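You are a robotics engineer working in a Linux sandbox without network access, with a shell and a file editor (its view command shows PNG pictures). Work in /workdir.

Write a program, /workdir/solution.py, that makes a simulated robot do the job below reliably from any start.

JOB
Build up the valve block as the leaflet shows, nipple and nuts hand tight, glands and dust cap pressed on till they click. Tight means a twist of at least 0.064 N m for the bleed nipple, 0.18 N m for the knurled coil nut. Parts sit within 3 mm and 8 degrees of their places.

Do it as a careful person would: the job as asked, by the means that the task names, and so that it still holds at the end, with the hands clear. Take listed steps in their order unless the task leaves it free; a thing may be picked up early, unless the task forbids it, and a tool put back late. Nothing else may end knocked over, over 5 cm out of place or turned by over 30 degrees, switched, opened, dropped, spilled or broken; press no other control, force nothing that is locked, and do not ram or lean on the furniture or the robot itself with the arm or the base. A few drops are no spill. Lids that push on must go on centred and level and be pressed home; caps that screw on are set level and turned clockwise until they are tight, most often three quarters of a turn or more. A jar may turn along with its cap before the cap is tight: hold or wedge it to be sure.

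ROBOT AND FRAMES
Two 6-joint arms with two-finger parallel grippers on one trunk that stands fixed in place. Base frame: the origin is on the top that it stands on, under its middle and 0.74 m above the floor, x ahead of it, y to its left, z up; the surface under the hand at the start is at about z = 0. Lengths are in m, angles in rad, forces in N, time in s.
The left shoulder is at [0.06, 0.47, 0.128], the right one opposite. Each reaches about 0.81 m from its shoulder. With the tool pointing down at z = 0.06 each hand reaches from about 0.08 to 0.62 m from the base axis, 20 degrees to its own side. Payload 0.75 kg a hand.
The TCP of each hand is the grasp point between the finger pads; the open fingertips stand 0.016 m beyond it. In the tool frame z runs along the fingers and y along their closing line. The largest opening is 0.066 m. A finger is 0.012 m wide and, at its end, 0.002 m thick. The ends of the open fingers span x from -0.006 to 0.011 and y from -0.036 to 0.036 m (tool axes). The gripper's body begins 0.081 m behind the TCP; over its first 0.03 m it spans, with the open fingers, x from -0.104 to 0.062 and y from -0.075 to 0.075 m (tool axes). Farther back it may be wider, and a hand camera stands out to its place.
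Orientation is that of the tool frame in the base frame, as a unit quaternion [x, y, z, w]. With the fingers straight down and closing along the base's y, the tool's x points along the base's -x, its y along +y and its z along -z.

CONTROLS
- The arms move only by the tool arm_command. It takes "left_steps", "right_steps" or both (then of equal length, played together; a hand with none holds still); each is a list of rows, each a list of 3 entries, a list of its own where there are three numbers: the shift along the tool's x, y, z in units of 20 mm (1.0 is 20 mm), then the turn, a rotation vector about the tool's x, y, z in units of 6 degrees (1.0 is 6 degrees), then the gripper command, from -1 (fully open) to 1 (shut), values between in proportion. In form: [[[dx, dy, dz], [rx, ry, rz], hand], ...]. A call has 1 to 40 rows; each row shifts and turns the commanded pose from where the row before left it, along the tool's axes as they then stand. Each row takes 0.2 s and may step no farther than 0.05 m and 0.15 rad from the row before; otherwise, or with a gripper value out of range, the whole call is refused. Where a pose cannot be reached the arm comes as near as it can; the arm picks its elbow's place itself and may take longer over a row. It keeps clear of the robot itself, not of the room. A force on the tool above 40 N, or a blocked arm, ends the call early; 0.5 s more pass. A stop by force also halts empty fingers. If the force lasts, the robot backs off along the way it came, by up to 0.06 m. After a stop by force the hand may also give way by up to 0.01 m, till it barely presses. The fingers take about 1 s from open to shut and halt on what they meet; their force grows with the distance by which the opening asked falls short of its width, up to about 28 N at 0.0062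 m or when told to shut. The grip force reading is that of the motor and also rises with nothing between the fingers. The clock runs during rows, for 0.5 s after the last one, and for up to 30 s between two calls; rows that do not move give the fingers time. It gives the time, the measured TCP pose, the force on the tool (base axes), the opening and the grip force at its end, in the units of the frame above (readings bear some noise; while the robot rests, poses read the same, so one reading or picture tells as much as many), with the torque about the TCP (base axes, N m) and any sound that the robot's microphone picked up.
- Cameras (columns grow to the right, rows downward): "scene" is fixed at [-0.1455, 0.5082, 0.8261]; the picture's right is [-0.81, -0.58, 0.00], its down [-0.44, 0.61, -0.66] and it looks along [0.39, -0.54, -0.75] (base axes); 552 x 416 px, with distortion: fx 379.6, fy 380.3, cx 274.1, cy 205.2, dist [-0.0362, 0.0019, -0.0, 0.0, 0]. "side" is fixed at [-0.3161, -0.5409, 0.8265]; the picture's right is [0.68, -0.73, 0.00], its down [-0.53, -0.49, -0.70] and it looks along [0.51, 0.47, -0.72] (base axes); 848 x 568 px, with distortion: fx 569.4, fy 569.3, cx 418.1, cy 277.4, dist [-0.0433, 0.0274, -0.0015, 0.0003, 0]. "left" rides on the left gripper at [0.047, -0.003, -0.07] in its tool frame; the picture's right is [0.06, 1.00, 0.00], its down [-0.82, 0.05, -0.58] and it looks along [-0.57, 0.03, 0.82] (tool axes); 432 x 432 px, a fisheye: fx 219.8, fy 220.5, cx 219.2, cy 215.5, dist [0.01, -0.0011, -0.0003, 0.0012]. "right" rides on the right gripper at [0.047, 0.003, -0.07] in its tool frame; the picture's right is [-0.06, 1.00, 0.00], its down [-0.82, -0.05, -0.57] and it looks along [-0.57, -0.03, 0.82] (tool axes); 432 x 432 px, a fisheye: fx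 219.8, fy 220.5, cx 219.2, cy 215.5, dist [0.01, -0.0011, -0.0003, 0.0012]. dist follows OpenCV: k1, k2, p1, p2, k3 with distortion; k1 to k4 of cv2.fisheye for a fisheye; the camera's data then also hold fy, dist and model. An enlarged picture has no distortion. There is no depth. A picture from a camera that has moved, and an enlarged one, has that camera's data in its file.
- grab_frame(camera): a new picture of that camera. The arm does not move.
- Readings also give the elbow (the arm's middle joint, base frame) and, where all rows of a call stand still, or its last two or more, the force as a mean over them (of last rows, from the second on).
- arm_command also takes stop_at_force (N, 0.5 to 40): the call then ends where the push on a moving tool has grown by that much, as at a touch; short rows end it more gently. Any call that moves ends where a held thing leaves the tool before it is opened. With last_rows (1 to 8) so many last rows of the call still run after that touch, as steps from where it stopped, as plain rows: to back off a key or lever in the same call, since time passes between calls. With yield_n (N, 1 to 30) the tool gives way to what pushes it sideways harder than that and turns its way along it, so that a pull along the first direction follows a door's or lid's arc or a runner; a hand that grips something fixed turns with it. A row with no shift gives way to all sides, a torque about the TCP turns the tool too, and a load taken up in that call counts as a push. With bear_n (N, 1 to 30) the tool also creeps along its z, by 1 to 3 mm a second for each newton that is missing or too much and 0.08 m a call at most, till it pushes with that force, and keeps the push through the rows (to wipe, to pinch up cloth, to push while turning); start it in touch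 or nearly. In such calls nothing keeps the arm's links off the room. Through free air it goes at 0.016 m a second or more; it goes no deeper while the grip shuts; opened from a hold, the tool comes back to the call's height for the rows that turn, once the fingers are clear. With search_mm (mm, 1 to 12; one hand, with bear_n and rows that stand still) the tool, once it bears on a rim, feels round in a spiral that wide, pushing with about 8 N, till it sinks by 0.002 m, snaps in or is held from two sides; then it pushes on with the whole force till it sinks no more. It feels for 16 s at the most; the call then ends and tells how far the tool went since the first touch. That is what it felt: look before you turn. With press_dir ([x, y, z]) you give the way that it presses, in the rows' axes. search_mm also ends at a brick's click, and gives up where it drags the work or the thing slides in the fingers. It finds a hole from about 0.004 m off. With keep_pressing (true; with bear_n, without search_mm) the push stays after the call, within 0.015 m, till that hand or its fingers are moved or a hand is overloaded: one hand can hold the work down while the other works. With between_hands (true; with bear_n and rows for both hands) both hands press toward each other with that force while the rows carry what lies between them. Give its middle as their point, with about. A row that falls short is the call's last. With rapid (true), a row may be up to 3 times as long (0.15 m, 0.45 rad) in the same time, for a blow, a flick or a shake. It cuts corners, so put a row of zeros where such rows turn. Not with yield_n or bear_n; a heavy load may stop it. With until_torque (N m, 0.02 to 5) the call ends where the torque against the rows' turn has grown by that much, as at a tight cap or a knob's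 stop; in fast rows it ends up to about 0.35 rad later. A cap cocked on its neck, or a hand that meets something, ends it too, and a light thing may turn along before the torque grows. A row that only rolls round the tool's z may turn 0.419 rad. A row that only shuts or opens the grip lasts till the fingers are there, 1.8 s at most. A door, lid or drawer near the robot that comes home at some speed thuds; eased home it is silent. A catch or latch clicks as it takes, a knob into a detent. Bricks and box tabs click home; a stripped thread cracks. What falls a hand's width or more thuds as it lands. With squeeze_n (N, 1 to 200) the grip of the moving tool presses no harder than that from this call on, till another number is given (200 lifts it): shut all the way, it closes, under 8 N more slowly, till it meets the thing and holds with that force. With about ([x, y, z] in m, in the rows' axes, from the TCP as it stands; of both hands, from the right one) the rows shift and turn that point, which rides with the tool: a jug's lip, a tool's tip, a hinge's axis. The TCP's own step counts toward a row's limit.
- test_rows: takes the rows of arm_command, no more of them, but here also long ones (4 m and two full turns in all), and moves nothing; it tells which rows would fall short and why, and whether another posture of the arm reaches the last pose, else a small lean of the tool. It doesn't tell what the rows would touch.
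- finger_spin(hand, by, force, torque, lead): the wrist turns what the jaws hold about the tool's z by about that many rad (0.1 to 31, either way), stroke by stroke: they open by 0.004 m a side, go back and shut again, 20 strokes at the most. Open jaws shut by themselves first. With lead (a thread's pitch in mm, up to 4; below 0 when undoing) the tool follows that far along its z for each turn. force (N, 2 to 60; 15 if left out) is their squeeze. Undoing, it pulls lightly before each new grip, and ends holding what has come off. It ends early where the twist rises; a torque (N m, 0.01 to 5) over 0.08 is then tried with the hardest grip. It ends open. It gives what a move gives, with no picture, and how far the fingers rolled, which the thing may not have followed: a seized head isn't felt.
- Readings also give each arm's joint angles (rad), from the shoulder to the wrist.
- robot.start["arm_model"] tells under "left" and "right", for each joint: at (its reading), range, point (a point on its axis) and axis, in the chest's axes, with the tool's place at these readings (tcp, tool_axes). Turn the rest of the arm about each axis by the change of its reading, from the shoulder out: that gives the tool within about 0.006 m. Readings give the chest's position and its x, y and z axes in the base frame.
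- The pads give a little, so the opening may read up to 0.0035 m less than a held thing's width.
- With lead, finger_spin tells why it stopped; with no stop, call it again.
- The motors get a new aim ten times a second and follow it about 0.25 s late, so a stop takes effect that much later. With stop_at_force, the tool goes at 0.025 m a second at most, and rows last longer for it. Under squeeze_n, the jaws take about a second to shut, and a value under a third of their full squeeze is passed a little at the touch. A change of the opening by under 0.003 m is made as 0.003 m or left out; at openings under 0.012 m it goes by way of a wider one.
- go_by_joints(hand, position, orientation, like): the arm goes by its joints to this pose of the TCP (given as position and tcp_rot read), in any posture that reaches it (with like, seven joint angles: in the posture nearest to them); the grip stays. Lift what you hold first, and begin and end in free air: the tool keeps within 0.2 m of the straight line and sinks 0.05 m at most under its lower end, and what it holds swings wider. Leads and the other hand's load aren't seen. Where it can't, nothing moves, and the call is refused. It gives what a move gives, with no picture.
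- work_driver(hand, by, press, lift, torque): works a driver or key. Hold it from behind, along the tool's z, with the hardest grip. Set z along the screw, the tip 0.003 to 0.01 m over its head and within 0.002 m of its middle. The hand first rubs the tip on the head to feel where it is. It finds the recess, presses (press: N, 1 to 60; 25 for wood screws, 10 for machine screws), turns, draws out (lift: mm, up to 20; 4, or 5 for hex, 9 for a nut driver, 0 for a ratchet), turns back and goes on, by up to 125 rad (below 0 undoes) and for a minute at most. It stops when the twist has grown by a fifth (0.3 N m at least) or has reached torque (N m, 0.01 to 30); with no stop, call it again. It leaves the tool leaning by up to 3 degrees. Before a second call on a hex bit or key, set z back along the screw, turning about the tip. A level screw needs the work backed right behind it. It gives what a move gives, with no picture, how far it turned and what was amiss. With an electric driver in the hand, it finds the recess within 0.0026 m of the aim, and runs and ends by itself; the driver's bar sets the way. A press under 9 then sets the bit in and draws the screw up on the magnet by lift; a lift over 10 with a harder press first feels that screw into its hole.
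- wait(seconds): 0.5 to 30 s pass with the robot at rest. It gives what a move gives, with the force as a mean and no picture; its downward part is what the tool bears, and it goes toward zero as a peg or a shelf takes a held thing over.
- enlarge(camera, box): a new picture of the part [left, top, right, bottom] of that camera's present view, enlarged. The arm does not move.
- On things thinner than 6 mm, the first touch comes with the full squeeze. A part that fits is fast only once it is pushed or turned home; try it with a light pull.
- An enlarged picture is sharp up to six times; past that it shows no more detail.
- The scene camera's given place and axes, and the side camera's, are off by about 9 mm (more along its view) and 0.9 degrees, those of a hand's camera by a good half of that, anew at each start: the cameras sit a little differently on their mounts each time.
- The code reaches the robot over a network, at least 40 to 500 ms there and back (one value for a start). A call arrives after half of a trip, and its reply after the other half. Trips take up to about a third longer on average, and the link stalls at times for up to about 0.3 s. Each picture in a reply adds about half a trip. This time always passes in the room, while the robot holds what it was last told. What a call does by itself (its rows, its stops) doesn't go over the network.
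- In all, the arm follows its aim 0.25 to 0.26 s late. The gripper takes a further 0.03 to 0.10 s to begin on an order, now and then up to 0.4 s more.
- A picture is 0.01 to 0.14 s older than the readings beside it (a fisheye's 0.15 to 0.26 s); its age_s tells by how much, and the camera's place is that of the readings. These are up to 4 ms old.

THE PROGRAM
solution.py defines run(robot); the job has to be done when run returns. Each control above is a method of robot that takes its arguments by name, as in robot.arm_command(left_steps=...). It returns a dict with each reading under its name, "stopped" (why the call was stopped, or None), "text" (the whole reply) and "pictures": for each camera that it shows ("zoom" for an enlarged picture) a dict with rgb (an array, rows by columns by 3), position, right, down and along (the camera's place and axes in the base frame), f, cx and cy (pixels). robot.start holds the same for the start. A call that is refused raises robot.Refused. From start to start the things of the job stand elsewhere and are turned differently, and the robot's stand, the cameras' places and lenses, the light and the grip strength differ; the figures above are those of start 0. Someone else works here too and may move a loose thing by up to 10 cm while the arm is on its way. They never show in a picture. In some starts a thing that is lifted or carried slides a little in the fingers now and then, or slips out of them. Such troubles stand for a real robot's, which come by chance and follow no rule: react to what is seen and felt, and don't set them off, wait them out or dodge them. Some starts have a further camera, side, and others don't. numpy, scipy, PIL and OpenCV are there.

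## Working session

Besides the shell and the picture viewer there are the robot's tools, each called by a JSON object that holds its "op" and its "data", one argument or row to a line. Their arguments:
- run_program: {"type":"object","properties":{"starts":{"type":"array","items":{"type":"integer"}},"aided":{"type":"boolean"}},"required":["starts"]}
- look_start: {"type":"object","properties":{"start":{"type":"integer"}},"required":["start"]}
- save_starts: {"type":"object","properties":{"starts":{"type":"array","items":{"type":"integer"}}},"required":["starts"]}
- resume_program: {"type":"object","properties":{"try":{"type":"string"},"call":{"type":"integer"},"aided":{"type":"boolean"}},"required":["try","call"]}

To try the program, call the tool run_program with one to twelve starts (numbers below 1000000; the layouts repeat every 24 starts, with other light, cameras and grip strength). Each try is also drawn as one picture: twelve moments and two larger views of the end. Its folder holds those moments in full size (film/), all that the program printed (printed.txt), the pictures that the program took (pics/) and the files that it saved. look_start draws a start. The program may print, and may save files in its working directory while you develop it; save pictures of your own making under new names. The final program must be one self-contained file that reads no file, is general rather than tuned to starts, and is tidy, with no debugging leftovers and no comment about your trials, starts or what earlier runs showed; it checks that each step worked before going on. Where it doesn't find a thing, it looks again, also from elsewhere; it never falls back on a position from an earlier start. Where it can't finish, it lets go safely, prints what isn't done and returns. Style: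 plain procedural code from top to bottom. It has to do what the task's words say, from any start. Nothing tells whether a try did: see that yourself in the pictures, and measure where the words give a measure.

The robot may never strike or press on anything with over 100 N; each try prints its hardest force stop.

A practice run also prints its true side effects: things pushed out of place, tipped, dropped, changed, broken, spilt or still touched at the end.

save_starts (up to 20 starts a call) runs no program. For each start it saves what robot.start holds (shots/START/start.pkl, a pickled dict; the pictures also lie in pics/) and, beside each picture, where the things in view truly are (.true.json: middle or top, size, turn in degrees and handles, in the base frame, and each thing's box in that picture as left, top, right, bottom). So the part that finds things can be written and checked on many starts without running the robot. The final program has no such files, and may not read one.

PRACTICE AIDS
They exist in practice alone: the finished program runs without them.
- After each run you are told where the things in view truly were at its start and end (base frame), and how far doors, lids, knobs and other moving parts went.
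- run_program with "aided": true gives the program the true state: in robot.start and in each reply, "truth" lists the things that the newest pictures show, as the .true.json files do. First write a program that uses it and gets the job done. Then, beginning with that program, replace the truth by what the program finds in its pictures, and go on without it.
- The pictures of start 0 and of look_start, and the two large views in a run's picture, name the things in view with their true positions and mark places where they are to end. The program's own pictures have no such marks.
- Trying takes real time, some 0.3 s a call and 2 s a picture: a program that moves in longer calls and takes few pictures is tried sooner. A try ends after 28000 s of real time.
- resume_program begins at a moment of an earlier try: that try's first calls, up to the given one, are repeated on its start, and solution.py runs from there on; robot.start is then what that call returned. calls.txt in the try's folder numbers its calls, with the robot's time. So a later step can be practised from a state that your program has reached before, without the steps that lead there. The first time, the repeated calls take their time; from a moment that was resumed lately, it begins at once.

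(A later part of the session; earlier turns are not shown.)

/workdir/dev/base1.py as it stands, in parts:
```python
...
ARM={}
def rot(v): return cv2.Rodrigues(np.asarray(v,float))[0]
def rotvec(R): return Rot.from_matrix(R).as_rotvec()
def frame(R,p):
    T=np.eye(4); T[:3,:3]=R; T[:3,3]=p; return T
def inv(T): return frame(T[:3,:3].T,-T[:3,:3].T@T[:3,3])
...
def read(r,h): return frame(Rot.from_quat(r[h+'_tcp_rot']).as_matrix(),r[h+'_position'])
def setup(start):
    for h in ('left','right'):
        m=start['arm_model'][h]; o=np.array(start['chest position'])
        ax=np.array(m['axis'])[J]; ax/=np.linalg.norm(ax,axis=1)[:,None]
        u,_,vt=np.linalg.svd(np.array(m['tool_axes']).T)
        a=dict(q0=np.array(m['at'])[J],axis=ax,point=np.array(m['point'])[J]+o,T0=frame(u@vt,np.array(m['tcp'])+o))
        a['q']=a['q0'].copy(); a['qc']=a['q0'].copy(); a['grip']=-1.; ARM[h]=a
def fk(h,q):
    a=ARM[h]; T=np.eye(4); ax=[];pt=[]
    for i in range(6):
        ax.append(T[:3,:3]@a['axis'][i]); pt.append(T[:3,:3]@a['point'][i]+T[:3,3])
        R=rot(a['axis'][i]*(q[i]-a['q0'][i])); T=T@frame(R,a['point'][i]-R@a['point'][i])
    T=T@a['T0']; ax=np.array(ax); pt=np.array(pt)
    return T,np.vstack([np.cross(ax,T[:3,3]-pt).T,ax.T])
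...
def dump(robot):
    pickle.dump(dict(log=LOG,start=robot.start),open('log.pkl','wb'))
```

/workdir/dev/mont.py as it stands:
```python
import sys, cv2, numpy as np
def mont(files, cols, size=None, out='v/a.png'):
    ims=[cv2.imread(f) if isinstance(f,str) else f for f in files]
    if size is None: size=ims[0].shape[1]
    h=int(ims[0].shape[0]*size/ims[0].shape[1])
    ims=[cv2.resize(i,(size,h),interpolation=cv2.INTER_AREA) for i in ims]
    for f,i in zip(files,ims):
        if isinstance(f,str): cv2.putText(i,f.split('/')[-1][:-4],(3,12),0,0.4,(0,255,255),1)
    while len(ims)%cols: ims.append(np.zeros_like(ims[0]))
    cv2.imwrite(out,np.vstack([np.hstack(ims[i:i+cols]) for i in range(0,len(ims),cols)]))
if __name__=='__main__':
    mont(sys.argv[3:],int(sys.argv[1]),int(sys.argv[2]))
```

```bash
cd /workdir; cat > dev/vis1.py <<'EOF'
def cam_pose(pic):
    u,_,vt=np.linalg.svd(np.array([pic['right'],pic['down'],pic['along']]).T)
    return frame(u@vt,pic['position'])
def project(pic,P):
    if pic.get('model')=='fisheye':
        r=np.hypot(P[:,0],P[:,1])+1e-12; t=np.arctan2(r,P[:,2]); k=pic['dist']
        s=t*(1+t*t*(k[0]+t*t*(k[1]+t*t*(k[2]+t*t*k[3]))))/r
        return np.c_[pic['f']*s*P[:,0]+pic['cx'],pic['fy']*s*P[:,1]+pic['cy']]
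    return pic['f']*P[:,:2]/np.maximum(P[:,2:],1e-4)+[pic['cx'],pic['cy']]
def rays(pic,uv):
    uv=np.atleast_2d(np.asarray(uv,float))
    x=(uv[:,0]-pic['cx'])/pic['f']; y=(uv[:,1]-pic['cy'])/pic.get('fy',pic['f'])
    if pic.get('model')=='fisheye':
        d=np.hypot(x,y)+1e-12; t=d.copy(); k=pic['dist']
        for _ in range(5): t=d/(1+t*t*(k[0]+t*t*(k[1]+t*t*(k[2]+t*t*k[3]))))
        return np.c_[np.sin(t)*x/d,np.sin(t)*y/d,np.cos(t)]
    v=np.c_[x,y,np.ones_like(x)]; return v/np.linalg.norm(v,axis=1)[:,None]
def apply(T,P): return np.asarray(P)@T[:3,:3].T+T[:3,3]
def circle(x,y,z,r,n=40):
    a=np.arange(n)*2*np.pi/n
    return np.c_[x+r*np.cos(a),y+r*np.sin(a),np.full(n,z)],np.c_[-np.sin(a),np.cos(a),0*a]
def segment(a,b,n=12):
    a=np.array(a,float);b=np.array(b,float); s=(np.arange(n)+.5)/n
    return a+s[:,None]*(b-a),np.tile((b-a)/np.linalg.norm(b-a),(n,1))
def flanks(x,y,z0,z1,r,eye,n=8):
    d=eye[:2]-[x,y]; L=np.linalg.norm(d); a=np.arctan2(d[1],d[0]); b=np.arccos(min(r/L,1))
    o=[segment([x+r*np.cos(t),y+r*np.sin(t),z0],[x+r*np.cos(t),y+r*np.sin(t),z1],n) for t in (a+b,a-b)]
    return np.vstack([o[0][0],o[1][0]]),np.vstack([o[0][1],-o[1][1]])
def hidden(P,eye,solids,margin=0.0):
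    hid=np.zeros(len(P),bool); d=eye-P
    for x,y,z0,z1,r in solids:
        t0=np.clip((z0-P[:,2])/d[:,2],0,1); t1=np.clip((z1-P[:,2])/d[:,2],0,1)
        o=P[:,:2]-[x,y]; t=np.clip(-(o*d[:,:2]).sum(1)/((d[:,:2]**2).sum(1)+1e-12),t0,t1)
        hid|=(t1>t0+1e-4)&(np.linalg.norm(o+t[:,None]*d[:,:2],axis=1)<r+margin)
    return hid
def smooth(pic):
    if 'soft' not in pic: pic['soft']=cv2.GaussianBlur(np.sqrt(pic['rgb'].astype(np.float32))*16,(0,0),0.9)
    return pic['soft']
def profiles(pic,uv,n,reach):
    s=np.arange(-reach-1,reach+1.01,0.5); t=np.c_[-n[:,1],n[:,0]]; acc=0
    for k in (-1.5,0,1.5):
        g=(uv[:,None]+k*t[:,None]+s[None,:,None]*n[:,None]).astype(np.float32)
        acc=acc+cv2.remap(smooth(pic),g[...,0],g[...,1],cv2.INTER_LINEAR,borderMode=cv2.BORDER_REPLICATE)/3
    return s[1:-1],acc[:,2:]-acc[:,:-2]
def normals(pic,T,P,D):
    uv=project(pic,apply(T,P)); t=project(pic,apply(T,P+1e-4*D))-uv
    t/=np.linalg.norm(t,axis=1)[:,None]+1e-12
    return uv,np.c_[-t[:,1],t[:,0]]
def find_edges(pic,uv,n,reach,least=4.):
    s,g=profiles(pic,uv,n,reach); m=np.sqrt((g*g).mean(2))
    peak=np.zeros_like(m); peak[:,1:-1]=np.where((m[:,1:-1]>=m[:,:-2])&(m[:,1:-1]>m[:,2:]),m[:,1:-1],0)
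    sc=np.minimum(peak,25)**0.7*np.exp(-0.5*(s/(0.6*reach))**2); i=np.clip(sc.argmax(1),1,len(s)-2); k=np.arange(len(uv))
    a,b,c=m[k,i-1],m[k,i],m[k,i+1]
    return s[i]+0.25*np.clip((a-c)/np.minimum(a-2*b+c,-1e-6),-1,1),peak[k,i]>least
def inside(pic,uv,m=3):
    H,W=pic['rgb'].shape[:2]
    return (uv[:,0]>m)&(uv[:,0]<W-1-m)&(uv[:,1]>m)&(uv[:,1]<H-1-m)
def nudge(T,x): return T@frame(rot(x[3:]),x[:3])
def slide(pic,T,P,D,reach):
    uv,n=normals(pic,T,P,D); ok=inside(pic,uv); uv,n=uv[ok],n[ok]
    im=smooth(pic); gx=cv2.Sobel(im,cv2.CV_32F,1,0,ksize=3)/8; gy=cv2.Sobel(im,cv2.CV_32F,0,1,ksize=3)/8
    sc=np.zeros((2*reach+1,2*reach+1),np.float32); b=np.round(np.arctan2(n[:,1],n[:,0])/np.pi*12).astype(int)%12
    for k in set(b):
        a=k*np.pi/12; along=np.linalg.norm(gx*np.cos(a)+gy*np.sin(a),axis=2); across=np.linalg.norm(gy*np.cos(a)-gx*np.sin(a),axis=2)
        m=cv2.GaussianBlur(cv2.dilate(np.clip((along-2*across)/10,0,1).astype(np.float32),np.ones((5,5))),(0,0),1.5); m=np.pad(m,reach)
        for u,v in np.round(uv[b==k]).astype(int): sc+=m[v:v+2*reach+1,u:u+2*reach+1]
    v,u=np.unravel_index(sc.argmax(),sc.shape); c=uv.mean(0)
    a,b=rays(pic,[c,c+[u-reach,v-reach]])
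    return frame(rot(np.cross(a,b)),[0,0,0])@T,sc.max()/len(uv)
def fit(pic,T,model,reaches=(8,6,4,3,2,2),sig=(0.02,0.02,0.02,0.1,0.1,0.1)):
    T0=T.copy()
    for reach in reaches:
        P,D=model(inv(T)[:3,3]); uv,n=normals(pic,T,P,D); ok=inside(pic,uv); P,uv,n=P[ok],uv[ok],n[ok]
        d,ok=find_edges(pic,uv,n,reach); total=len(P); P,n,m=P[ok],n[ok],(uv+d[:,None]*n)[ok]
        for it in range(4):
            res=lambda x:((project(pic,apply(nudge(T,x),P))-m)*n).sum(1)
            e=res(np.zeros(6)); Jc=np.array([(res(np.eye(6)[k]*1e-5)-e)/1e-5 for k in range(6)]).T
            w=1/(1+(e/max(0.35,reach*0.35/(1+it*.5)))**2)**2
            E=inv(T0)@T; x0=np.r_[E[:3,3],rotvec(E[:3,:3])]; W=np.diag(1/np.array(sig)**2)
            H=Jc.T@(Jc*w[:,None])+W; T=nudge(T,-np.linalg.solve(H,Jc.T@(w*e)+W@x0))
    return T,dict(good=(np.abs(e)<0.8).sum()/total,rms=np.sqrt((w*e*e).sum()/w.sum()),H=H,P=P,m=m,n=n,e=e)
def draw(pic,T,model,k=1):
    im=cv2.resize(np.ascontiguousarray(pic['rgb'][:,:,::-1]),None,fx=k,fy=k,interpolation=cv2.INTER_CUBIC)
    P,D=model(inv(T)[:3,3])
    for u,v in (project(pic,apply(T,P))+.5)*k-.5:
        if abs(u)<5000 and abs(v)<5000: cv2.circle(im,(int(u*16),int(v*16)),12,(255,0,255),-1,cv2.LINE_AA,4)
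    return im
EOF
cat > t5.py <<'EOF'
exec(open('dev/base1.py').read()); exec(open('dev/vis1.py').read()); from dev.mont import mont
from scipy.optimize import least_squares
np.set_printoptions(precision=2,suppress=True,linewidth=200)
S=dict(lx=85,ly=48,ly2=48,ax=-57,bx=-3,by=-24,br=15,nx=55,ny=-25,nr=5.5,tx=58,ty=24,tz=54,ti=5.3,to=8)
H=0.045
def parts(S,eye):
    s={k:v/1000 for k,v in S.items()}
    c=[(-s['lx'],-s['ly'],H),(s['lx'],-s['ly'],H),(s['lx'],s['ly'],H),(-s['lx'],s['ly'],H)]
    E=[segment(c[i],c[(i+1)%4],[40,24][i%2]) for i in range(4)]
    E+=[circle(s['ax'],s['by'],H,s['br']),circle(s['bx'],s['by'],H,s['br']),circle(s['nx'],s['ny'],H,s['nr'],20)]
    for x in (-s['tx'],0,s['tx']):
        E+=[circle(x,s['ty'],H+s['tz'],s['ti'],24),flanks(x,s['ty'],H+.005,H+s['tz']-.003,s['to'],eye)]
    return np.vstack([e[0] for e in E]),np.vstack([e[1] for e in E])
def vis(S,eye):
    P,D=parts(S,eye)
    return ~hidden(P,eye,[(x/1000,S['ty']/1000,H,H+S['tz']/1000-.0005,S['to']/1000-.0002) for x in (-S['tx'],0,S['tx'])])
def model(eye):
    P,D=parts(S,eye); v=vis(S,eye); return P[v],D[v]
D=pickle.load(open('runs/006_start0/log.pkl','rb'))
B=frame(rot([0,0,np.radians(-88.7)]),[0.181,-0.011,0])
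L=[l for l in D['log'] if l['kind']=='pic' and l['tag']=='cal']
ims=[]
for l in L[::3]:
    pic=l['pic']; T=inv(cam_pose(pic))@B
    T,sc=slide(pic,T,*model(inv(T)[:3,3]),40)
    T,f=fit(pic,T,model,(10,8,6,4,3,2,2)); print(sc,f['good'],f['rms']); ims.append(draw(pic,T,model))
mont(ims[:6],3)
EOF
python3 t5.py
```

```text
0.71288496 0.6036036036036037 0.19702540747399921
0.68111885 0.5465116279069767 0.18189579159904742
0.582248 0.3404255319148936 0.1923021406041069
0.780929 0.5436046511627907 0.24291016698687865
0.657884 0.41896024464831805 0.2697085467912718
0.7406039 0.5654761904761905 0.19413611452899165
0.8468803 0.4937888198757764 0.2363237518048581
0.47890982 0.5451895043731778 0.2135897551057876
0.8133191 0.3622291021671827 0.22433186402707872
0.5720661 0.43731778425655976 0.20178297725951608
0.85343784 0.565597667638484 0.20631548214817388
```

View /workdir/v/a.png

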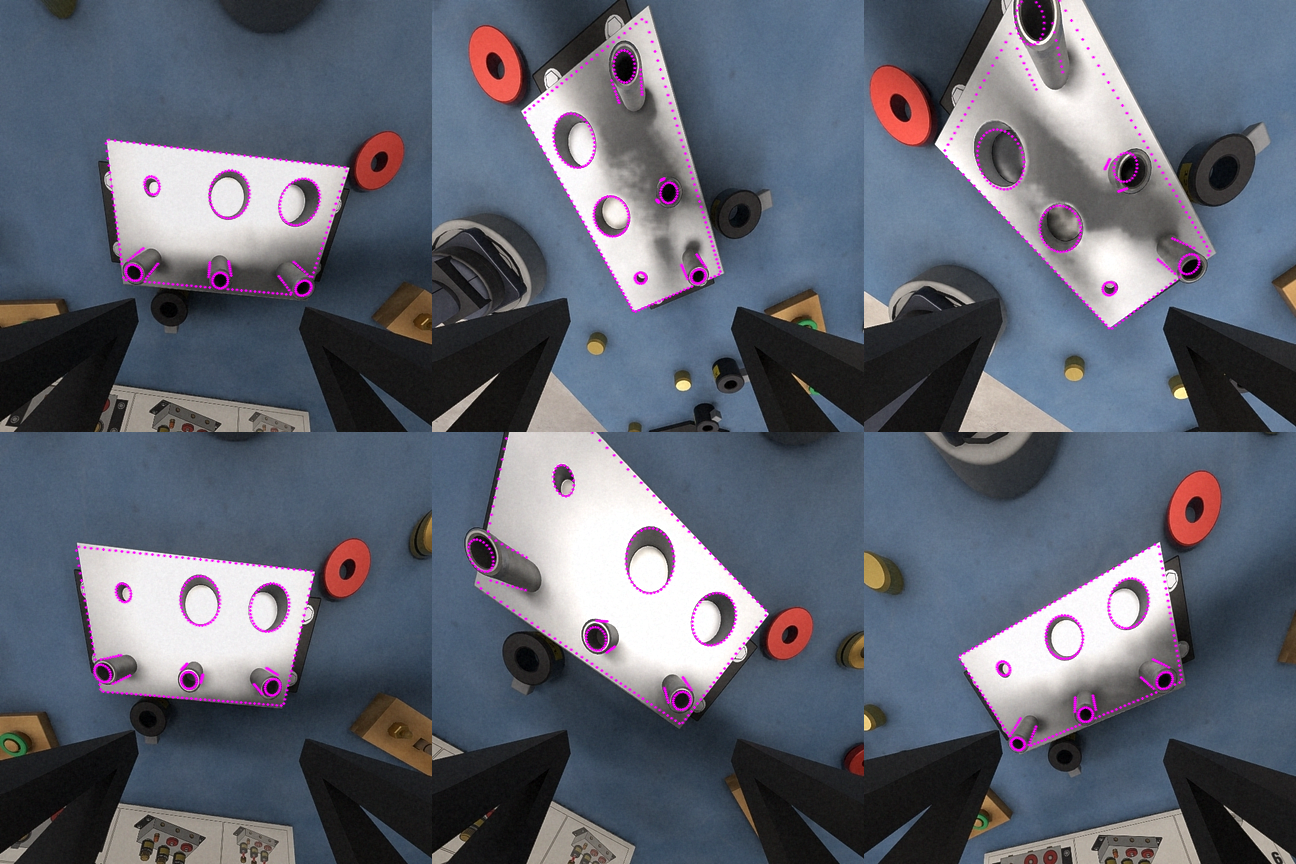

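```bash
cd /workdir; cat > t5.py <<'EOF'
exec(open('dev/base1.py').read()); exec(open('dev/vis1.py').read()); from dev.mont import mont
np.set_printoptions(precision=2,suppress=True,linewidth=200)
S=dict(lx=86,ly=50,ax=-57,bx=-3,ay=-25,by=-25,br=15,nx=55,ny=-25,nr=5.5,t1=-58,t2=0,t3=58,ty=25,tz=54,ti=5.3,to=8,H=45)
def parts(S,eye):
    s={k:v/1000 for k,v in S.items()}; H=0.045
    c=[(-s['lx'],-s['ly'],H),(s['lx'],-s['ly'],H),(s['lx'],s['ly'],H),(-s['lx'],s['ly'],H)]
    E=[segment(c[i],c[(i+1)%4],[40,24][i%2]) for i in range(4)]
    E+=[circle(s['ax'],s['ay'],H,s['br']),circle(s['bx'],s['by'],H,s['br']),circle(s['nx'],s['ny'],H,s['nr'],20)]
    for x in (s['t1'],s['t2'],s['t3']):
        E+=[circle(x,s['ty'],H+s['tz'],s['ti'],24),flanks(x,s['ty'],H+.005,H+s['tz']-.003,s['to'],eye)]
    return np.vstack([e[0] for e in E]),np.vstack([e[1] for e in E])
def vis(S,eye):
    P,D=parts(S,eye); H=.045
    return ~hidden(P,eye,[(S[x]/1000,S['ty']/1000,H,H+S['tz']/1000-.0005,S['to']/1000-.0002) for x in ('t1','t2','t3')])
def model(eye):
    P,D=parts(S,eye); v=vis(S,eye); return P[v],D[v]
L=[]
for run,B in (('006_start0',frame(rot([0,0,np.radians(-88.7)]),[0.181,-0.011,0])),):
  D=pickle.load(open(f'runs/{run}/log.pkl','rb'))
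  for l in D['log']:
    if l['kind']=='pic' and l['tag']=='cal':
        pic=l['pic']; T=inv(cam_pose(pic))@B
        T,sc=slide(pic,T,*model(inv(T)[:3,3]),40); l['T']=T; L.append(l)
keys=[k for k in S if k not in('lx','H')]
for it,reach in enumerate((8,6,4,3,3,2,2,2)):
    A=0;b=0;gs=[]
    for l in L:
        pic=l['pic']; T,f=fit(pic,l['T'],model,(12,8,reach) if it<2 else (reach+2,reach,)); l['T']=T; eye=inv(T)[:3,3]; gs.append(f['good'])
        P,Dd=parts(S,eye); uv,n=normals(pic,T,P,Dd); ok=vis(S,eye)&inside(pic,uv)
        d,o=find_edges(pic,uv[ok],n[ok],reach); idx=np.where(ok)[0][o]; m=uv[idx]+d[o][:,None]*n[idx]; n=n[idx]
        res=lambda T,S:((project(pic,apply(T,parts(S,eye)[0][idx]))-m)*n).sum(1)
        e=res(T,S); Jp=np.array([(res(nudge(T,np.eye(6)[k]*1e-5),S)-e)/1e-5 for k in range(6)]).T
        Js=np.array([(res(T,{**S,k:S[k]+.01})-e)/.01 for k in keys]).T
        w=1/(1+(e/(reach*.35))**2); Jp*=w[:,None]; Js*=w[:,None]; e=e*w
        Js-=Jp@np.linalg.lstsq(Jp,Js,rcond=None)[0]; A=A+Js.T@Js; b=b+Js.T@e
    for k,x in zip(keys,-np.linalg.solve(A,b)): S[k]+=x
    print(np.median(gs),np.min(gs),{k:round(float(v),2) for k,v in S.items()}) if it in(0,6,7) else 0
print(np.array(gs))
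mont([draw(l['pic'],l['T'],model) for l in L[3:9:2]],3)
pickle.dump([(l['h'],l['T'],cam_pose(l['pic']),l['q'],l['qc']) for l in L],open('v/cal0.pkl','wb'))
EOF
python3 t5.py
```

```text
0.6929477225672878 0.3952802359882006 {'lx': 86.0, 'ly': 49.86, 'ax': -56.34, 'bx': -2.2, 'ay': -25.03, 'by': -25.01, 'br': 15.22, 'nx': 55.89, 'ny': -24.94, 'nr': 5.6, 't1': -57.85, 't2': 0.12, 't3': 58.28, 'ty': 25.18, 'tz': 52.19, 'ti': 5.49, 'to': 7.84, 'H': 45.0}
0.9008826001681143 0.7683284457478006 {'lx': 86.0, 'ly': 49.84, 'ax': -55.95, 'bx': -2.1, 'ay': -24.86, 'by': -24.86, 'br': 15.45, 'nx': 55.9, 'ny': -24.94, 'nr': 5.66, 't1': -58.04, 't2': -0.13, 't3': 57.87, 'ty': 25.14, 'tz': 51.68, 'ti': 5.45, 'to': 7.88, 'H': 45.0}
0.8998567576676778 0.7536656891495601 {'lx': 86.0, 'ly': 49.84, 'ax': -55.94, 'bx': -2.11, 'ay': -24.85, 'by': -24.85, 'br': 15.45, 'nx': 55.89, 'ny': -24.94, 'nr': 5.66, 't1': -58.04, 't2': -0.14, 't3': 57.86, 'ty': 25.13, 'tz': 51.69, 'ti': 5.45, 'to': 7.88, 'H': 45.0}
[0.94 0.83 0.97 0.9  0.9  0.79 0.93 0.95 0.96 0.98 0.89 0.88 0.93 0.96 0.93 0.96 0.9  0.88 0.91 0.92 0.9  0.93 0.83 0.9  0.89 0.91 0.75 0.78 0.95 0.88 0.9  0.86]
```

View /workdir/v/a.png

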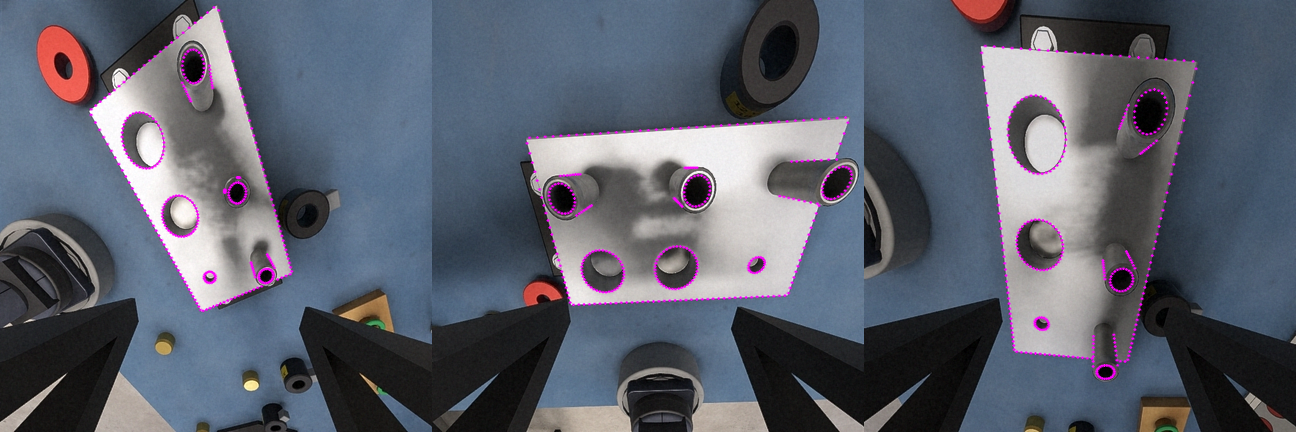

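```bash
cd /workdir; cat > dev/blk1.py <<'EOF'
H=0.045
def block_model(eye):
    c=[(-.086,-.05,H),(.086,-.05,H),(.086,.05,H),(-.086,.05,H)]
    E=[segment(c[i],c[(i+1)%4],[40,24][i%2]) for i in range(4)]
    E+=[circle(-.056,-.025,H,.0155),circle(-.002,-.025,H,.0155),circle(.056,-.025,H,.0056,20)]
    for x in (-.058,0,.058):
        E+=[circle(x,.025,H+.0518,.0055,24),flanks(x,.025,H+.005,H+.049,.008,eye)]
    P,D=np.vstack([e[0] for e in E]),np.vstack([e[1] for e in E])
    v=~hidden(P,eye,[(x,.025,H,H+.0513,.0077) for x in (-.058,0,.058)])
    return P[v],D[v]
EOF
cat > t6.py <<'EOF'
for f in ('base1','vis1','blk1'): exec(open(f'dev/{f}.py').read())
from scipy.optimize import least_squares
np.set_printoptions(precision=2,suppress=True,linewidth=200)
out={}
for run,B in (('006_start0',frame(rot([0,0,np.radians(-88.7)]),[0.181,-0.011,0])),('006_start6',frame(rot([0,0,np.radians(-88)]),[0.2,0.0,0]))):
  D=pickle.load(open(f'runs/{run}/log.pkl','rb')); setup(D['start']); L=[]
  for l in D['log']:
    if l['kind']=='pic' and l['tag']=='cal':
        pic=l['pic']; best=None
        for dy in (0,-.1,.1):
            T=inv(cam_pose(pic))@nudge(B,np.array([0,0,0,0,0,dy]))
            T,sc=slide(pic,T,*block_model(inv(T)[:3,3]),70)
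            T,f=fit(pic,T,block_model,(14,10,8,6,4,3,2,2),sig=(.1,.1,.1,1,1,1))
            if best is None or f['good']>best[1]['good']: best=(T,f)
            if f['good']>.75: break
        T,f=best
        if f['good']>.65: L.append(dict(h=l['h'],T=T,C=cam_pose(pic),q=l['q'],qc=l['qc'],H=f['H'],tool=read(l['r'],l['h'])))
  out[run]=(D['start']['arm_model'],D['start']['chest position'],L); print(run,len(L))
  for l in L:
    X=l['C']@l['T']; print(l['h'][0],X[:3,3]*1000,np.degrees(rotvec(X[:3,:3]@B[:3,:3].T)),l['q']) if run.endswith('0') else 0
pickle.dump(out,open('v/cal.pkl','wb'))
EOF
python3 t6.py
```

```text
006_start0 32
l [186.23  -8.63   4.61] [ 1.76 -3.32 -3.23] [ 1.29  0.58  0.85 -0.    1.73  1.28]
l [185.05  -7.22   3.28] [ 1.69 -3.25 -3.98] [ 1.25  0.54  1.08 -0.01  1.54  0.56]
l [191.05  -8.33   4.84] [ 1.59 -3.36 -3.18] [ 1.31  0.62  0.78 -0.01  1.75 -0.09]
l [192.73 -11.09   6.22] [ 1.33 -3.17 -2.49] [ 1.35  0.79  0.39 -0.01  1.97 -0.75]
l [193.39 -16.26   7.65] [ 0.96 -3.11 -3.37] [ 1.42  0.45  1.02 -0.01  1.69 -1.38]
l [189.3  -16.79   6.12] [ 1.13 -3.3  -4.02] [ 1.35  0.44  1.2  -0.01  1.53 -1.94]
l [192.28 -14.04   7.47] [ 1.31 -3.36 -3.49] [ 1.39  0.61  0.87 -0.01  1.68 -1.02]
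l [189.39 -10.02   5.23] [ 1.42 -3.33 -3.76] [ 1.32  0.6   0.97 -0.01  1.61 -0.28]
l [187.91  -7.41   4.32] [ 1.58 -3.37 -3.54] [ 1.29  0.52  0.98 -0.01  1.67  0.49]
l [186.01  -7.15   3.05] [ 1.8  -3.08 -3.18] [ 1.25  0.52  0.89 -0.01  1.76  1.24]
l [184.65 -10.8    3.5 ] [ 1.64 -2.97 -3.45] [ 1.28  0.49  1.   -0.01  1.68  1.98]
l [185.53 -13.88   3.8 ] [ 1.38 -3.09 -3.64] [ 1.3   0.4   1.13 -0.01  1.63  2.69]
l [183.23  -8.41   1.74] [ 1.78 -2.95 -3.77] [ 1.22  0.4   1.18 -0.01  1.58  1.72]
l [186.71  -7.18   3.92] [ 1.74 -3.36 -3.46] [ 1.27  0.59  0.89 -0.01  1.67  0.78]
l [191.44  -9.54   6.  ] [ 1.45 -3.26 -3.18] [ 1.35  0.63  0.77 -0.01  1.75 -0.15]
l [188.3   -7.75   4.7 ] [ 1.61 -3.38 -3.18] [ 1.3   0.57  0.83 -0.01  1.77  0.79]
r [176.57 -14.3    0.93] [ 1.26  1.83 -0.19] [ 1.3   0.59  0.74 -0.01  1.82  1.29]
r [176.82  -8.27   1.35] [ 1.08  1.9  -0.13] [ 1.3   0.68  0.63 -0.01  1.85  0.59]
r [172.57  -4.19  -0.03] [ 1.23  2.45 -0.18] [ 1.32  0.74  0.58 -0.01  1.85 -0.08]
r [166.28  -5.25  -0.39] [ 0.71  2.42 -0.82] [ 1.34  0.58  1.03 -0.02  1.57 -0.76]
r [160.79  -8.53   0.21] [ 0.71  2.12 -0.74] [ 1.35  0.57  0.99 -0.01  1.62 -1.45]
r [158.18 -12.78  -0.86] [ 0.52  2.18 -0.75] [ 1.39  0.5   1.05 -0.01  1.62 -1.9 ]
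r [162.91  -6.02  -0.9 ] [ 0.8   2.53 -0.78] [ 1.36  0.58  0.97 -0.01  1.6  -1.04]
r [170.22  -3.84  -0.55] [ 0.74  2.35 -0.06] [ 1.36  0.71  0.59 -0.01  1.87 -0.25]
r [177.11  -8.57   0.53] [ 1.18  2.01 -0.72] [ 1.3   0.59  0.98 -0.01  1.61  0.5 ]
r [177.07 -15.02   1.12] [ 1.17  1.43 -0.66] [ 1.29  0.5   1.05 -0.01  1.63  1.29]
r [174.28 -20.82   1.87] [ 1.28  1.72 -0.93] [ 1.26  0.49  1.15 -0.01  1.52  1.95]
r [168.02 -22.6    1.68] [ 1.25  1.71 -1.03] [ 1.28  0.44  1.23 -0.01  1.5   2.68]
r [173.27 -18.13   2.53] [ 1.27  2.04 -0.41] [ 1.23  0.45  0.98 -0.01  1.72  1.73]
r [176.85  -9.82   2.44] [ 1.4   1.96 -0.14] [ 1.24  0.63  0.67 -0.01  1.85  0.74]
r [170.92  -4.11   0.85] [ 1.08  2.35 -0.28] [ 1.3   0.65  0.69 -0.01  1.82 -0.2 ]
r [176.73 -10.33   2.31] [ 1.32  2.06 -0.36] [ 1.26  0.58  0.84 -0.01  1.76  0.76]
006_start6 22
```

```bash
cd /workdir; cat > t7.py <<'EOF'
for f in ('base1','vis1','blk1'): exec(open(f'dev/{f}.py').read())
from scipy.optimize import least_squares
np.set_printoptions(precision=2,suppress=True,linewidth=200)
out=pickle.load(open('v/cal.pkl','rb'))
for run,(am,cp,L) in out.items():
  setup({'arm_model':am,'chest position':cp})
  for variant in ('off','off+mount','off+mount+play','off+mount+sag','all'):
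    def unpack(x,h):
        o=3+(0 if h=='left' else 22); return x[o:o+6],x[o+6:o+12],x[o+12:o+18],x[o+18:o+22]
    def err(x,l):
        h=l['h']; off,mt,pl,sag=unpack(x,h); q=l['q']; F,Jc=fk(h,q)
        e=l['qc']-q; e=e-mean[h]
        dq=off+pl*np.tanh(e/np.array([2,6,5,2,3,3])*1000)
        lever=np.array([Jc[2,1]+0.47,Jc[2,2]+0.3])
        dq=dq+np.r_[0,sag[0]*lever[0],sag[1]*lever[1],0,0,0]
        M=inv(l['tool'])@l['C']; M=Ms[h]
        Tr=l['C']@inv(M)
        Ct=fk(h,q+dq)[0]@inv(F)@Tr@nudge(M,mt)
        B=frame(rot([0,0,x[2]]),[x[0],x[1],0]); c=frame(np.eye(3),[0,0,0.06])
        E=inv(B@c)@Ct@l['T']@c
        return np.r_[E[:3,3]*1000,np.degrees(rotvec(E[:3,:3]))]
    Ms={}; mean={}
    for h in ARM:
        X=np.mean([inv(l['tool'])@l['C'] for l in L if l['h']==h],0); u,_,vt=np.linalg.svd(X[:3,:3]); Ms[h]=frame(u@vt,X[:3,3])
        mean[h]=np.median([l['qc']-l['q'] for l in L if l['h']==h],0)
    sig=np.r_[[.05]*6,np.r_[[.005]*3,[.01]*3]*(1 if variant!='off' else 1e-4),[.01 if variant in('off+mount+play','all') else 1e-7]*6,[.2 if variant in('off+mount+sag','all') else 1e-7]*4]
    sig=np.r_[1,1,10,sig,sig]
    f=lambda x:np.r_[np.concatenate([err(x,l)/[.3,.3,.3,.15,.15,.1] for l in L]),x/sig]
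    x=least_squares(f,np.r_[.18,0,-1.55,np.zeros(44)],x_scale=np.minimum(sig,.01),max_nfev=12).x
    E=np.array([err(x,l) for l in L]); print(run,variant,'rms',E.std(0),'block',x[:2]*1000,np.degrees(x[2]))
    if variant in('off+mount','all'):
      for h in ARM:
        off,mt,pl,sag=unpack(x,h); print('    ',h,np.degrees(off),mt[:3]*1000,np.degrees(mt[3:]),np.degrees(pl),sag[:2])
print(Ms)
EOF
python3 t7.py
```

```text
006_start0 off rms [4.02 4.6  0.78 0.31 0.51 0.09] block [171.68 -12.66] -89.02249876691315
006_start0 off+mount rms [0.13 0.14 0.27 0.16 0.1  0.04] block [176.92 -18.73] -90.01722386215023
     left [-1.17 -0.05 -0.02  3.52 -0.48  1.25] [-2.06 -1.18  6.49] [ 0.02 -0.08 -0.1 ] [-0.  0. -0. -0.  0. -0.] [-0. -0.]
     right [ 0.47 -0.02 -0.33 -2.23  0.84  0.98] [ 2.65 -8.84 -2.85] [ 0.07 -0.22 -0.11] [ 0. -0.  0.  0. -0. -0.] [0. 0.]
006_start0 off+mount+play rms [0.12 0.14 0.27 0.15 0.1  0.04] block [176.95 -18.75] -90.0110326753596
006_start0 off+mount+sag rms [0.13 0.13 0.24 0.16 0.1  0.04] block [176.75 -18.46] -90.02939749134863
006_start0 all rms [0.14 0.14 0.24 0.15 0.1  0.04] block [177.12 -18.41] -90.0046116529105
     left [-1.2  -0.11 -0.02  3.52 -0.42  1.23] [-2.08 -1.48  6.92] [ 0.01 -0.08 -0.1 ] [-0.    0.   -0.   -0.01  0.   -0.01] [-0.01 -0.02]
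     right [ 0.44  0.07 -0.24 -2.22  0.61  0.94] [ 2.67 -8.12 -3.96] [ 0.07 -0.23 -0.11] [ 0.01  0.    0.01  0.01  0.01 -0.  ] [0.02 0.14]
006_start6 off rms [3.11 3.12 0.73 0.29 0.22 0.06] block [188.84  -8.68] -85.70462777293133
006_start6 off+mount rms [0.13 0.2  0.21 0.16 0.09 0.05] block [171.98 -14.34] -89.94253956822533
     left [ 2.02  0.58 -0.08 -4.88  0.04 -2.6 ] [-1.97  3.81  5.3 ] [0.1  0.26 0.33] [-0. -0.  0. -0. -0. -0.] [0. 0.]
     right [0.06 0.14 0.13 0.37 0.34 1.41] [-1.41 -6.16 -3.69] [-0.06 -0.28 -0.12] [-0. -0.  0.  0. -0.  0.] [ 0. -0.]
006_start6 off+mount+play rms [0.11 0.19 0.19 0.15 0.08 0.04] block [172.13 -14.71] -89.9026319414193
006_start6 off+mount+sag rms [0.12 0.19 0.2  0.16 0.08 0.05] block [173.87 -13.57] -89.91140325290785
006_start6 all rms [0.11 0.18 0.19 0.15 0.08 0.04] block [173.47 -14.21] -89.90993898535459
     left [ 1.85  0.66 -0.22 -4.89  0.11 -2.74] [-2.03  3.78  5.43] [0.09 0.26 0.34] [-0.01 -0.   -0.   -0.05 -0.02 -0.01] [0.01 0.02]
     right [-0.09  0.33 -0.05  0.36  0.37  1.24] [-1.43 -5.9  -4.04] [-0.06 -0.27 -0.11] [ 0.   -0.01 -0.01  0.01 -0.01  0.03] [ 0.01 -0.04]
{'left': array([[ 0.06, -0.82, -0.57,  0.05],
       [ 1.  ,  0.05,  0.03, -0.  ],
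       [ 0.  , -0.58,  0.82, -0.07],
       [ 0.  ,  0.  ,  0.  ,  1.  ]]), 'right': array([[-0.06, -0.82, -0.57,  0.05],
       [ 1.  , -0.05, -0.03,  0.  ],
       [ 0.  , -0.57,  0.82, -0.07],
       [ 0.  ,  0.  ,  0.  ,  1.  ]])}
```

```bash
cd /workdir
cat > t8.py <<'EOF'
import pickle, cv2, numpy as np
from dev.mont import mont
D=pickle.load(open('runs/006_start0/log.pkl','rb'))
L=[l for l in D['log'] if l['kind']=='pic' and l['tag']=='fing' and l['h']=='left']
for l in L: print(l['r']['left_opening'],l['pic']['f'],l['pic']['cx'],l['pic']['cy'])
g=lambda l:(255*(l['pic']['rgb'][:,:,::-1]/255.)**0.55).astype(np.uint8)
mont([g(L[i]) for i in (4,8,10,5,7,9)],3)
EOF
python3 t8.py
```

```text
0.0661 219.8 219.2 215.5
0.0661 465.9 213.6 230.6
0.05 219.8 219.2 215.5
0.05 465.9 213.6 230.6
0.0329 219.8 219.2 215.5
0.0329 465.9 213.6 230.6
0.02 219.8 219.2 215.5
0.02 465.9 213.6 230.6
0.0101 219.8 219.2 215.5
0.0101 465.9 213.6 230.6
0.0 219.8 219.2 215.5
0.0 465.9 213.6 230.6
```

View /workdir/v/a.png

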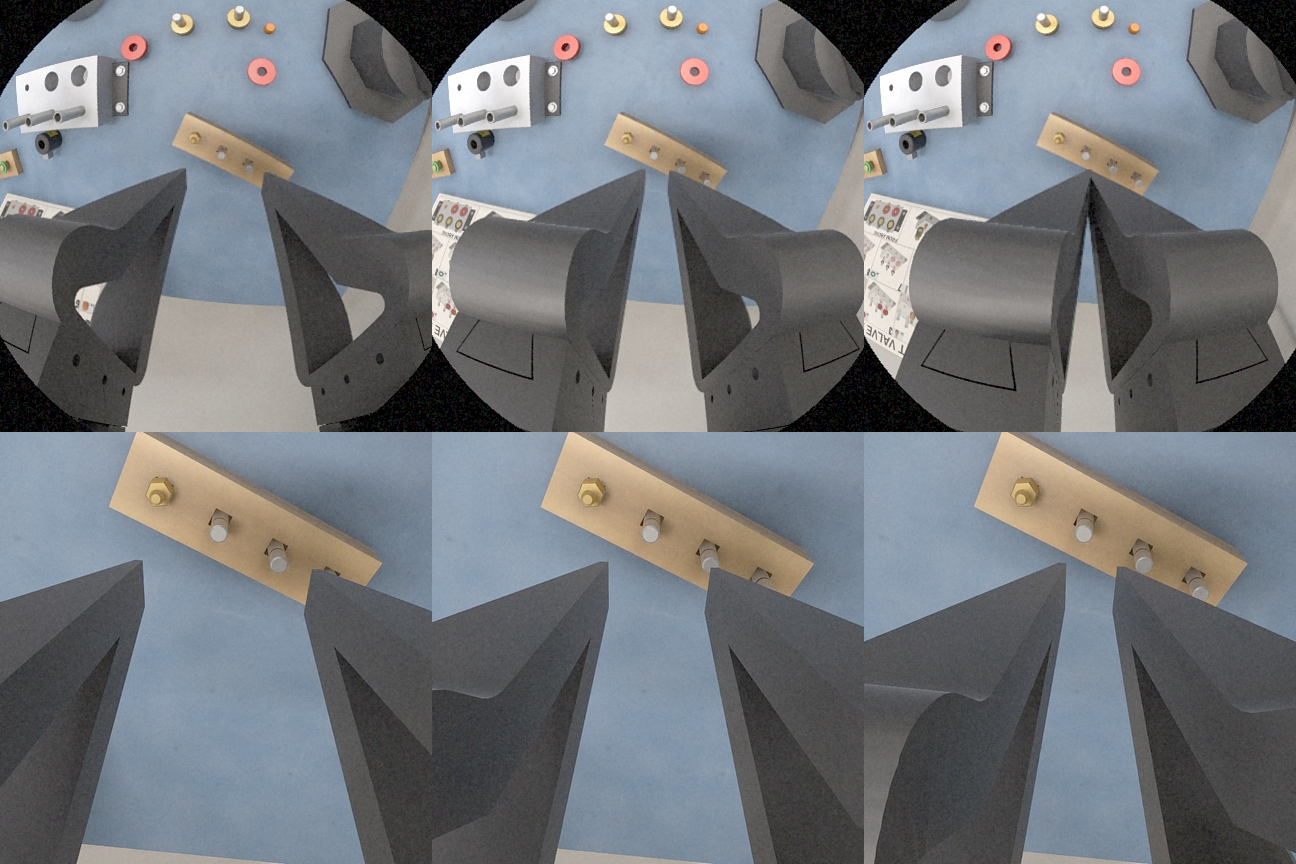

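```bash
cd /workdir; cat > t8.py <<'EOF'
for f in ('base1','vis1'): exec(open(f'dev/{f}.py').read())
from scipy.optimize import least_squares
from dev.mont import mont
np.set_printoptions(precision=2,suppress=True,linewidth=200)
MT={('006_start0','left'):[-2.06,-1.18,6.49,0.02,-0.08,-0.1],('006_start0','right'):[2.65,-8.84,-2.85,0.07,-0.22,-0.11],('006_start6','left'):[-1.97,3.81,5.3,0.1,0.26,0.33],('006_start6','right'):[-1.41,-6.16,-3.69,-0.06,-0.28,-0.12]}
out=pickle.load(open('v/cal.pkl','rb'))
Ms={}
for h in('left','right'):
    X=np.mean([inv(l['tool'])@l['C'] for r in out for l in out[r][2] if l['h']==h],0); u,_,vt=np.linalg.svd(X[:3,:3]); Ms[h]=frame(u@vt,X[:3,3]); print(Ms[h][:3,3]*1000,rotvec(Ms[h][:3,:3]).round(4).tolist())
D=pickle.load(open('runs/006_start0/log.pkl','rb'))
L=[l for l in D['log'] if l['kind']=='pic' and l['tag']=='fing' and l['h']=='left']
m=np.array(MT['006_start0','left']); M=nudge(Ms['left'],np.r_[m[:3]/1000,np.radians(m[3:])])
def tri(obs):
    f=lambda p:np.concatenate([project(L[i]['pic'],apply(inv(M),[[p[0],s*(p[1]+L[i]['r']['left_opening']/2),p[2]]]))[0]-uv for i,s,uv in obs])
    r=least_squares(f,[0,0,0]); return r.x*1000,np.abs(r.fun).max()
o=np.array([[0,432],[432,432],[864,432]])
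print('A',tri([(5,-1,[143,128]),(5,1,[312,138]),(7,-1,[176,130]),(7,1,[277,136]),(9,-1,[201,131]),(9,1,[253,134])]))
print('B',tri([(5,-1,[145,175]),(5,1,[304,181]),(7,-1,[176,176]),(7,1,[273,180]),(9,-1,[201,176]),(9,1,[249,179])]))
print('apex',tri([(5,-1,[120,205]),(5,1,[334,214]),(7,-1,[159,206]),(7,1,[296,212]),(9,-1,[187,208]),(9,1,[267,211])]))
print('far inner',tri([(4,-1,[135,385]),(4,1,[307,384]),(8,-1,[177,390]),(8,1,[270,390])]))
print('bulge top',tri([(4,-1,[104,229]),(4,1,[352,245]),(8,-1,[163,227]),(8,1,[297,237])]))
print('bulge in',tri([(4,-1,[75,291]),(4,1,[384,303]),(8,1,[327,305])]))
print('bulge end',tri([(8,-1,[22,262]),(10,-1,[46,262]),(10,1,[413,280])]))
print('hole',tri([(4,-1,[77,360]),(4,1,[379,359]),(8,-1,[145,377]),(8,1,[305,374])]))
EOF
python3 t8.py
```

```text
[ 47.31  -2.81 -70.41] [-0.49, -0.4617, 1.4602]
[ 47.34   2.92 -70.06] [-0.469, -0.4985, 1.5749]
A (array([ 7.98,  0.01, 20.99]), np.float64(1.3158923103992493))
B (array([-0.54, -0.29, 18.37]), np.float64(1.5286799431606255))
apex (array([2.47, 1.62, 1.84]), np.float64(1.238092160318729))
far inner (array([-18.03,   6.95, -54.22]), np.float64(1.7269620596574669))
bulge top (array([ 18.64,   8.27, -33.85]), np.float64(7.308736947186105))
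bulge in (array([ 18.95,   7.59, -49.55]), np.float64(4.355253141628964))
bulge end (array([ 24.17,  27.27, -49.58]), np.float64(4.200934725394859))
hole (array([ 10.86,   7.6 , -57.39]), np.float64(13.817881487351656))
```

```bash
cd /workdir; cat > t8.py <<'EOF'
for f in ('base1','vis1'): exec(open(f'dev/{f}.py').read())
from scipy.optimize import least_squares
from dev.mont import mont
np.set_printoptions(precision=2,suppress=True,linewidth=200)
MT={('006_start0','left'):[-2.06,-1.18,6.49,0.02,-0.08,-0.1],('006_start0','right'):[2.65,-8.84,-2.85,0.07,-0.22,-0.11],('006_start6','left'):[-1.97,3.81,5.3,0.1,0.26,0.33],('006_start6','right'):[-1.41,-6.16,-3.69,-0.06,-0.28,-0.12]}
out=pickle.load(open('v/cal.pkl','rb'))
sets=[]
for run in out:
  D=pickle.load(open(f'runs/{run}/log.pkl','rb'))
  for h in('left','right'):
    X=np.mean([inv(l['tool'])@l['C'] for l in out[run][2] if l['h']==h],0); u,_,vt=np.linalg.svd(X[:3,:3]); M=frame(u@vt,X[:3,3]); print(M[:3,3]*1000,rotvec(M[:3,:3]).round(4).tolist())
    m=np.array(MT[run,h]); M=nudge(M,np.r_[m[:3]/1000,np.radians(m[3:])])
    sets.append((run,h,M,[l for l in D['log'] if l['kind']=='pic' and l['tag']=='fing' and l['h']==h and l['box'] and l['r'][h+'_opening']>.005]))
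def fingers(s,w):
    s=s/1000
    A=np.array([s[0],s[1],s[2]]);B=np.array([s[3],s[4],s[5]]);C=np.array([s[6],s[7],-.02]);A2=np.array([s[8],s[9],s[10]]);E=np.array([s[11],s[12],-.01])
    o=[]
    for k in(-1,1):
        f=lambda p:(p+[0,w/2,0])*[1,k,1]
        o+=[segment(f(A+(B-A)*.12),f(A+(B-A)*.88),8),segment(f(B+(C-B)*.05),f(C),20),segment(f(A2+(E-A2)*.05),f(E),20)]
    return np.vstack([e[0] for e in o]),np.vstack([e[1] for e in o])
ims=[]
for run,h,M,L in sets:
  s=np.array([8,0,21,-.5,0,18.4,-9.7,3.6,8,1.5,21,14,15.])
  for reach in (25,16,10,6,4,3,2):
    obs=[]
    for l in L:
        P,D=fingers(s,l['r'][h+'_opening']); uv,n=normals(l['pic'],inv(M),P,D); d,ok=find_edges(l['pic'],uv,n,reach,8); ok&=inside(l['pic'],uv); obs.append((l,ok,uv+d[:,None]*n,n))
    s0=s.copy()
    f=lambda s:np.r_[np.concatenate([((project(l['pic'],apply(inv(M),fingers(s,l['r'][h+'_opening'])[0]))-m)*n).sum(1)[ok] for l,ok,m,n in obs]),(s-s0)*.1,(s[2]-s[5])*3,(s[10]-s[2])*3]
    r=least_squares(f,s,loss='cauchy',f_scale=reach*.2); s=r.x
  print(run,h,s,np.median(np.abs(r.fun)))
  l=L[1]; ims.append(draw(l['pic'],inv(M),lambda e:fingers(s,l['r'][h+'_opening'])))
mont(ims[:3],3)
EOF
python3 t8.py
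```

```text
[ 47.26  -2.9  -70.37] [-0.4901, -0.4614, 1.4606]
[ 47.22   2.92 -70.05] [-0.4691, -0.4989, 1.5753]
[ 47.39  -2.67 -70.47] [-0.49, -0.4622, 1.4595]
[ 47.53   2.92 -70.08] [-0.4688, -0.4978, 1.5742]
006_start0 left [  1.75  -0.1   20.38  -1.49  -0.15  20.34 -14.9    3.59   8.06   2.15  20.38  15.22  12.91] 0.2105294696947111
006_start0 right [  3.02   0.89  26.5   -3.59   0.76  26.45 -19.49   5.09   7.03   1.35  26.5   12.8   19.85] 0.13808273150593334
006_start6 left [  7.82  -0.35  17.68  -1.01  -0.44  17.65 -14.13   3.26   8.6    2.02  17.68  14.59  12.64] 0.29563355189946317
006_start6 right [ 10.87   0.75  22.47  -3.25   0.56  22.45 -18.42   4.71   7.99   0.19  22.47   8.88  24.8 ] 0.2093628298537998
```

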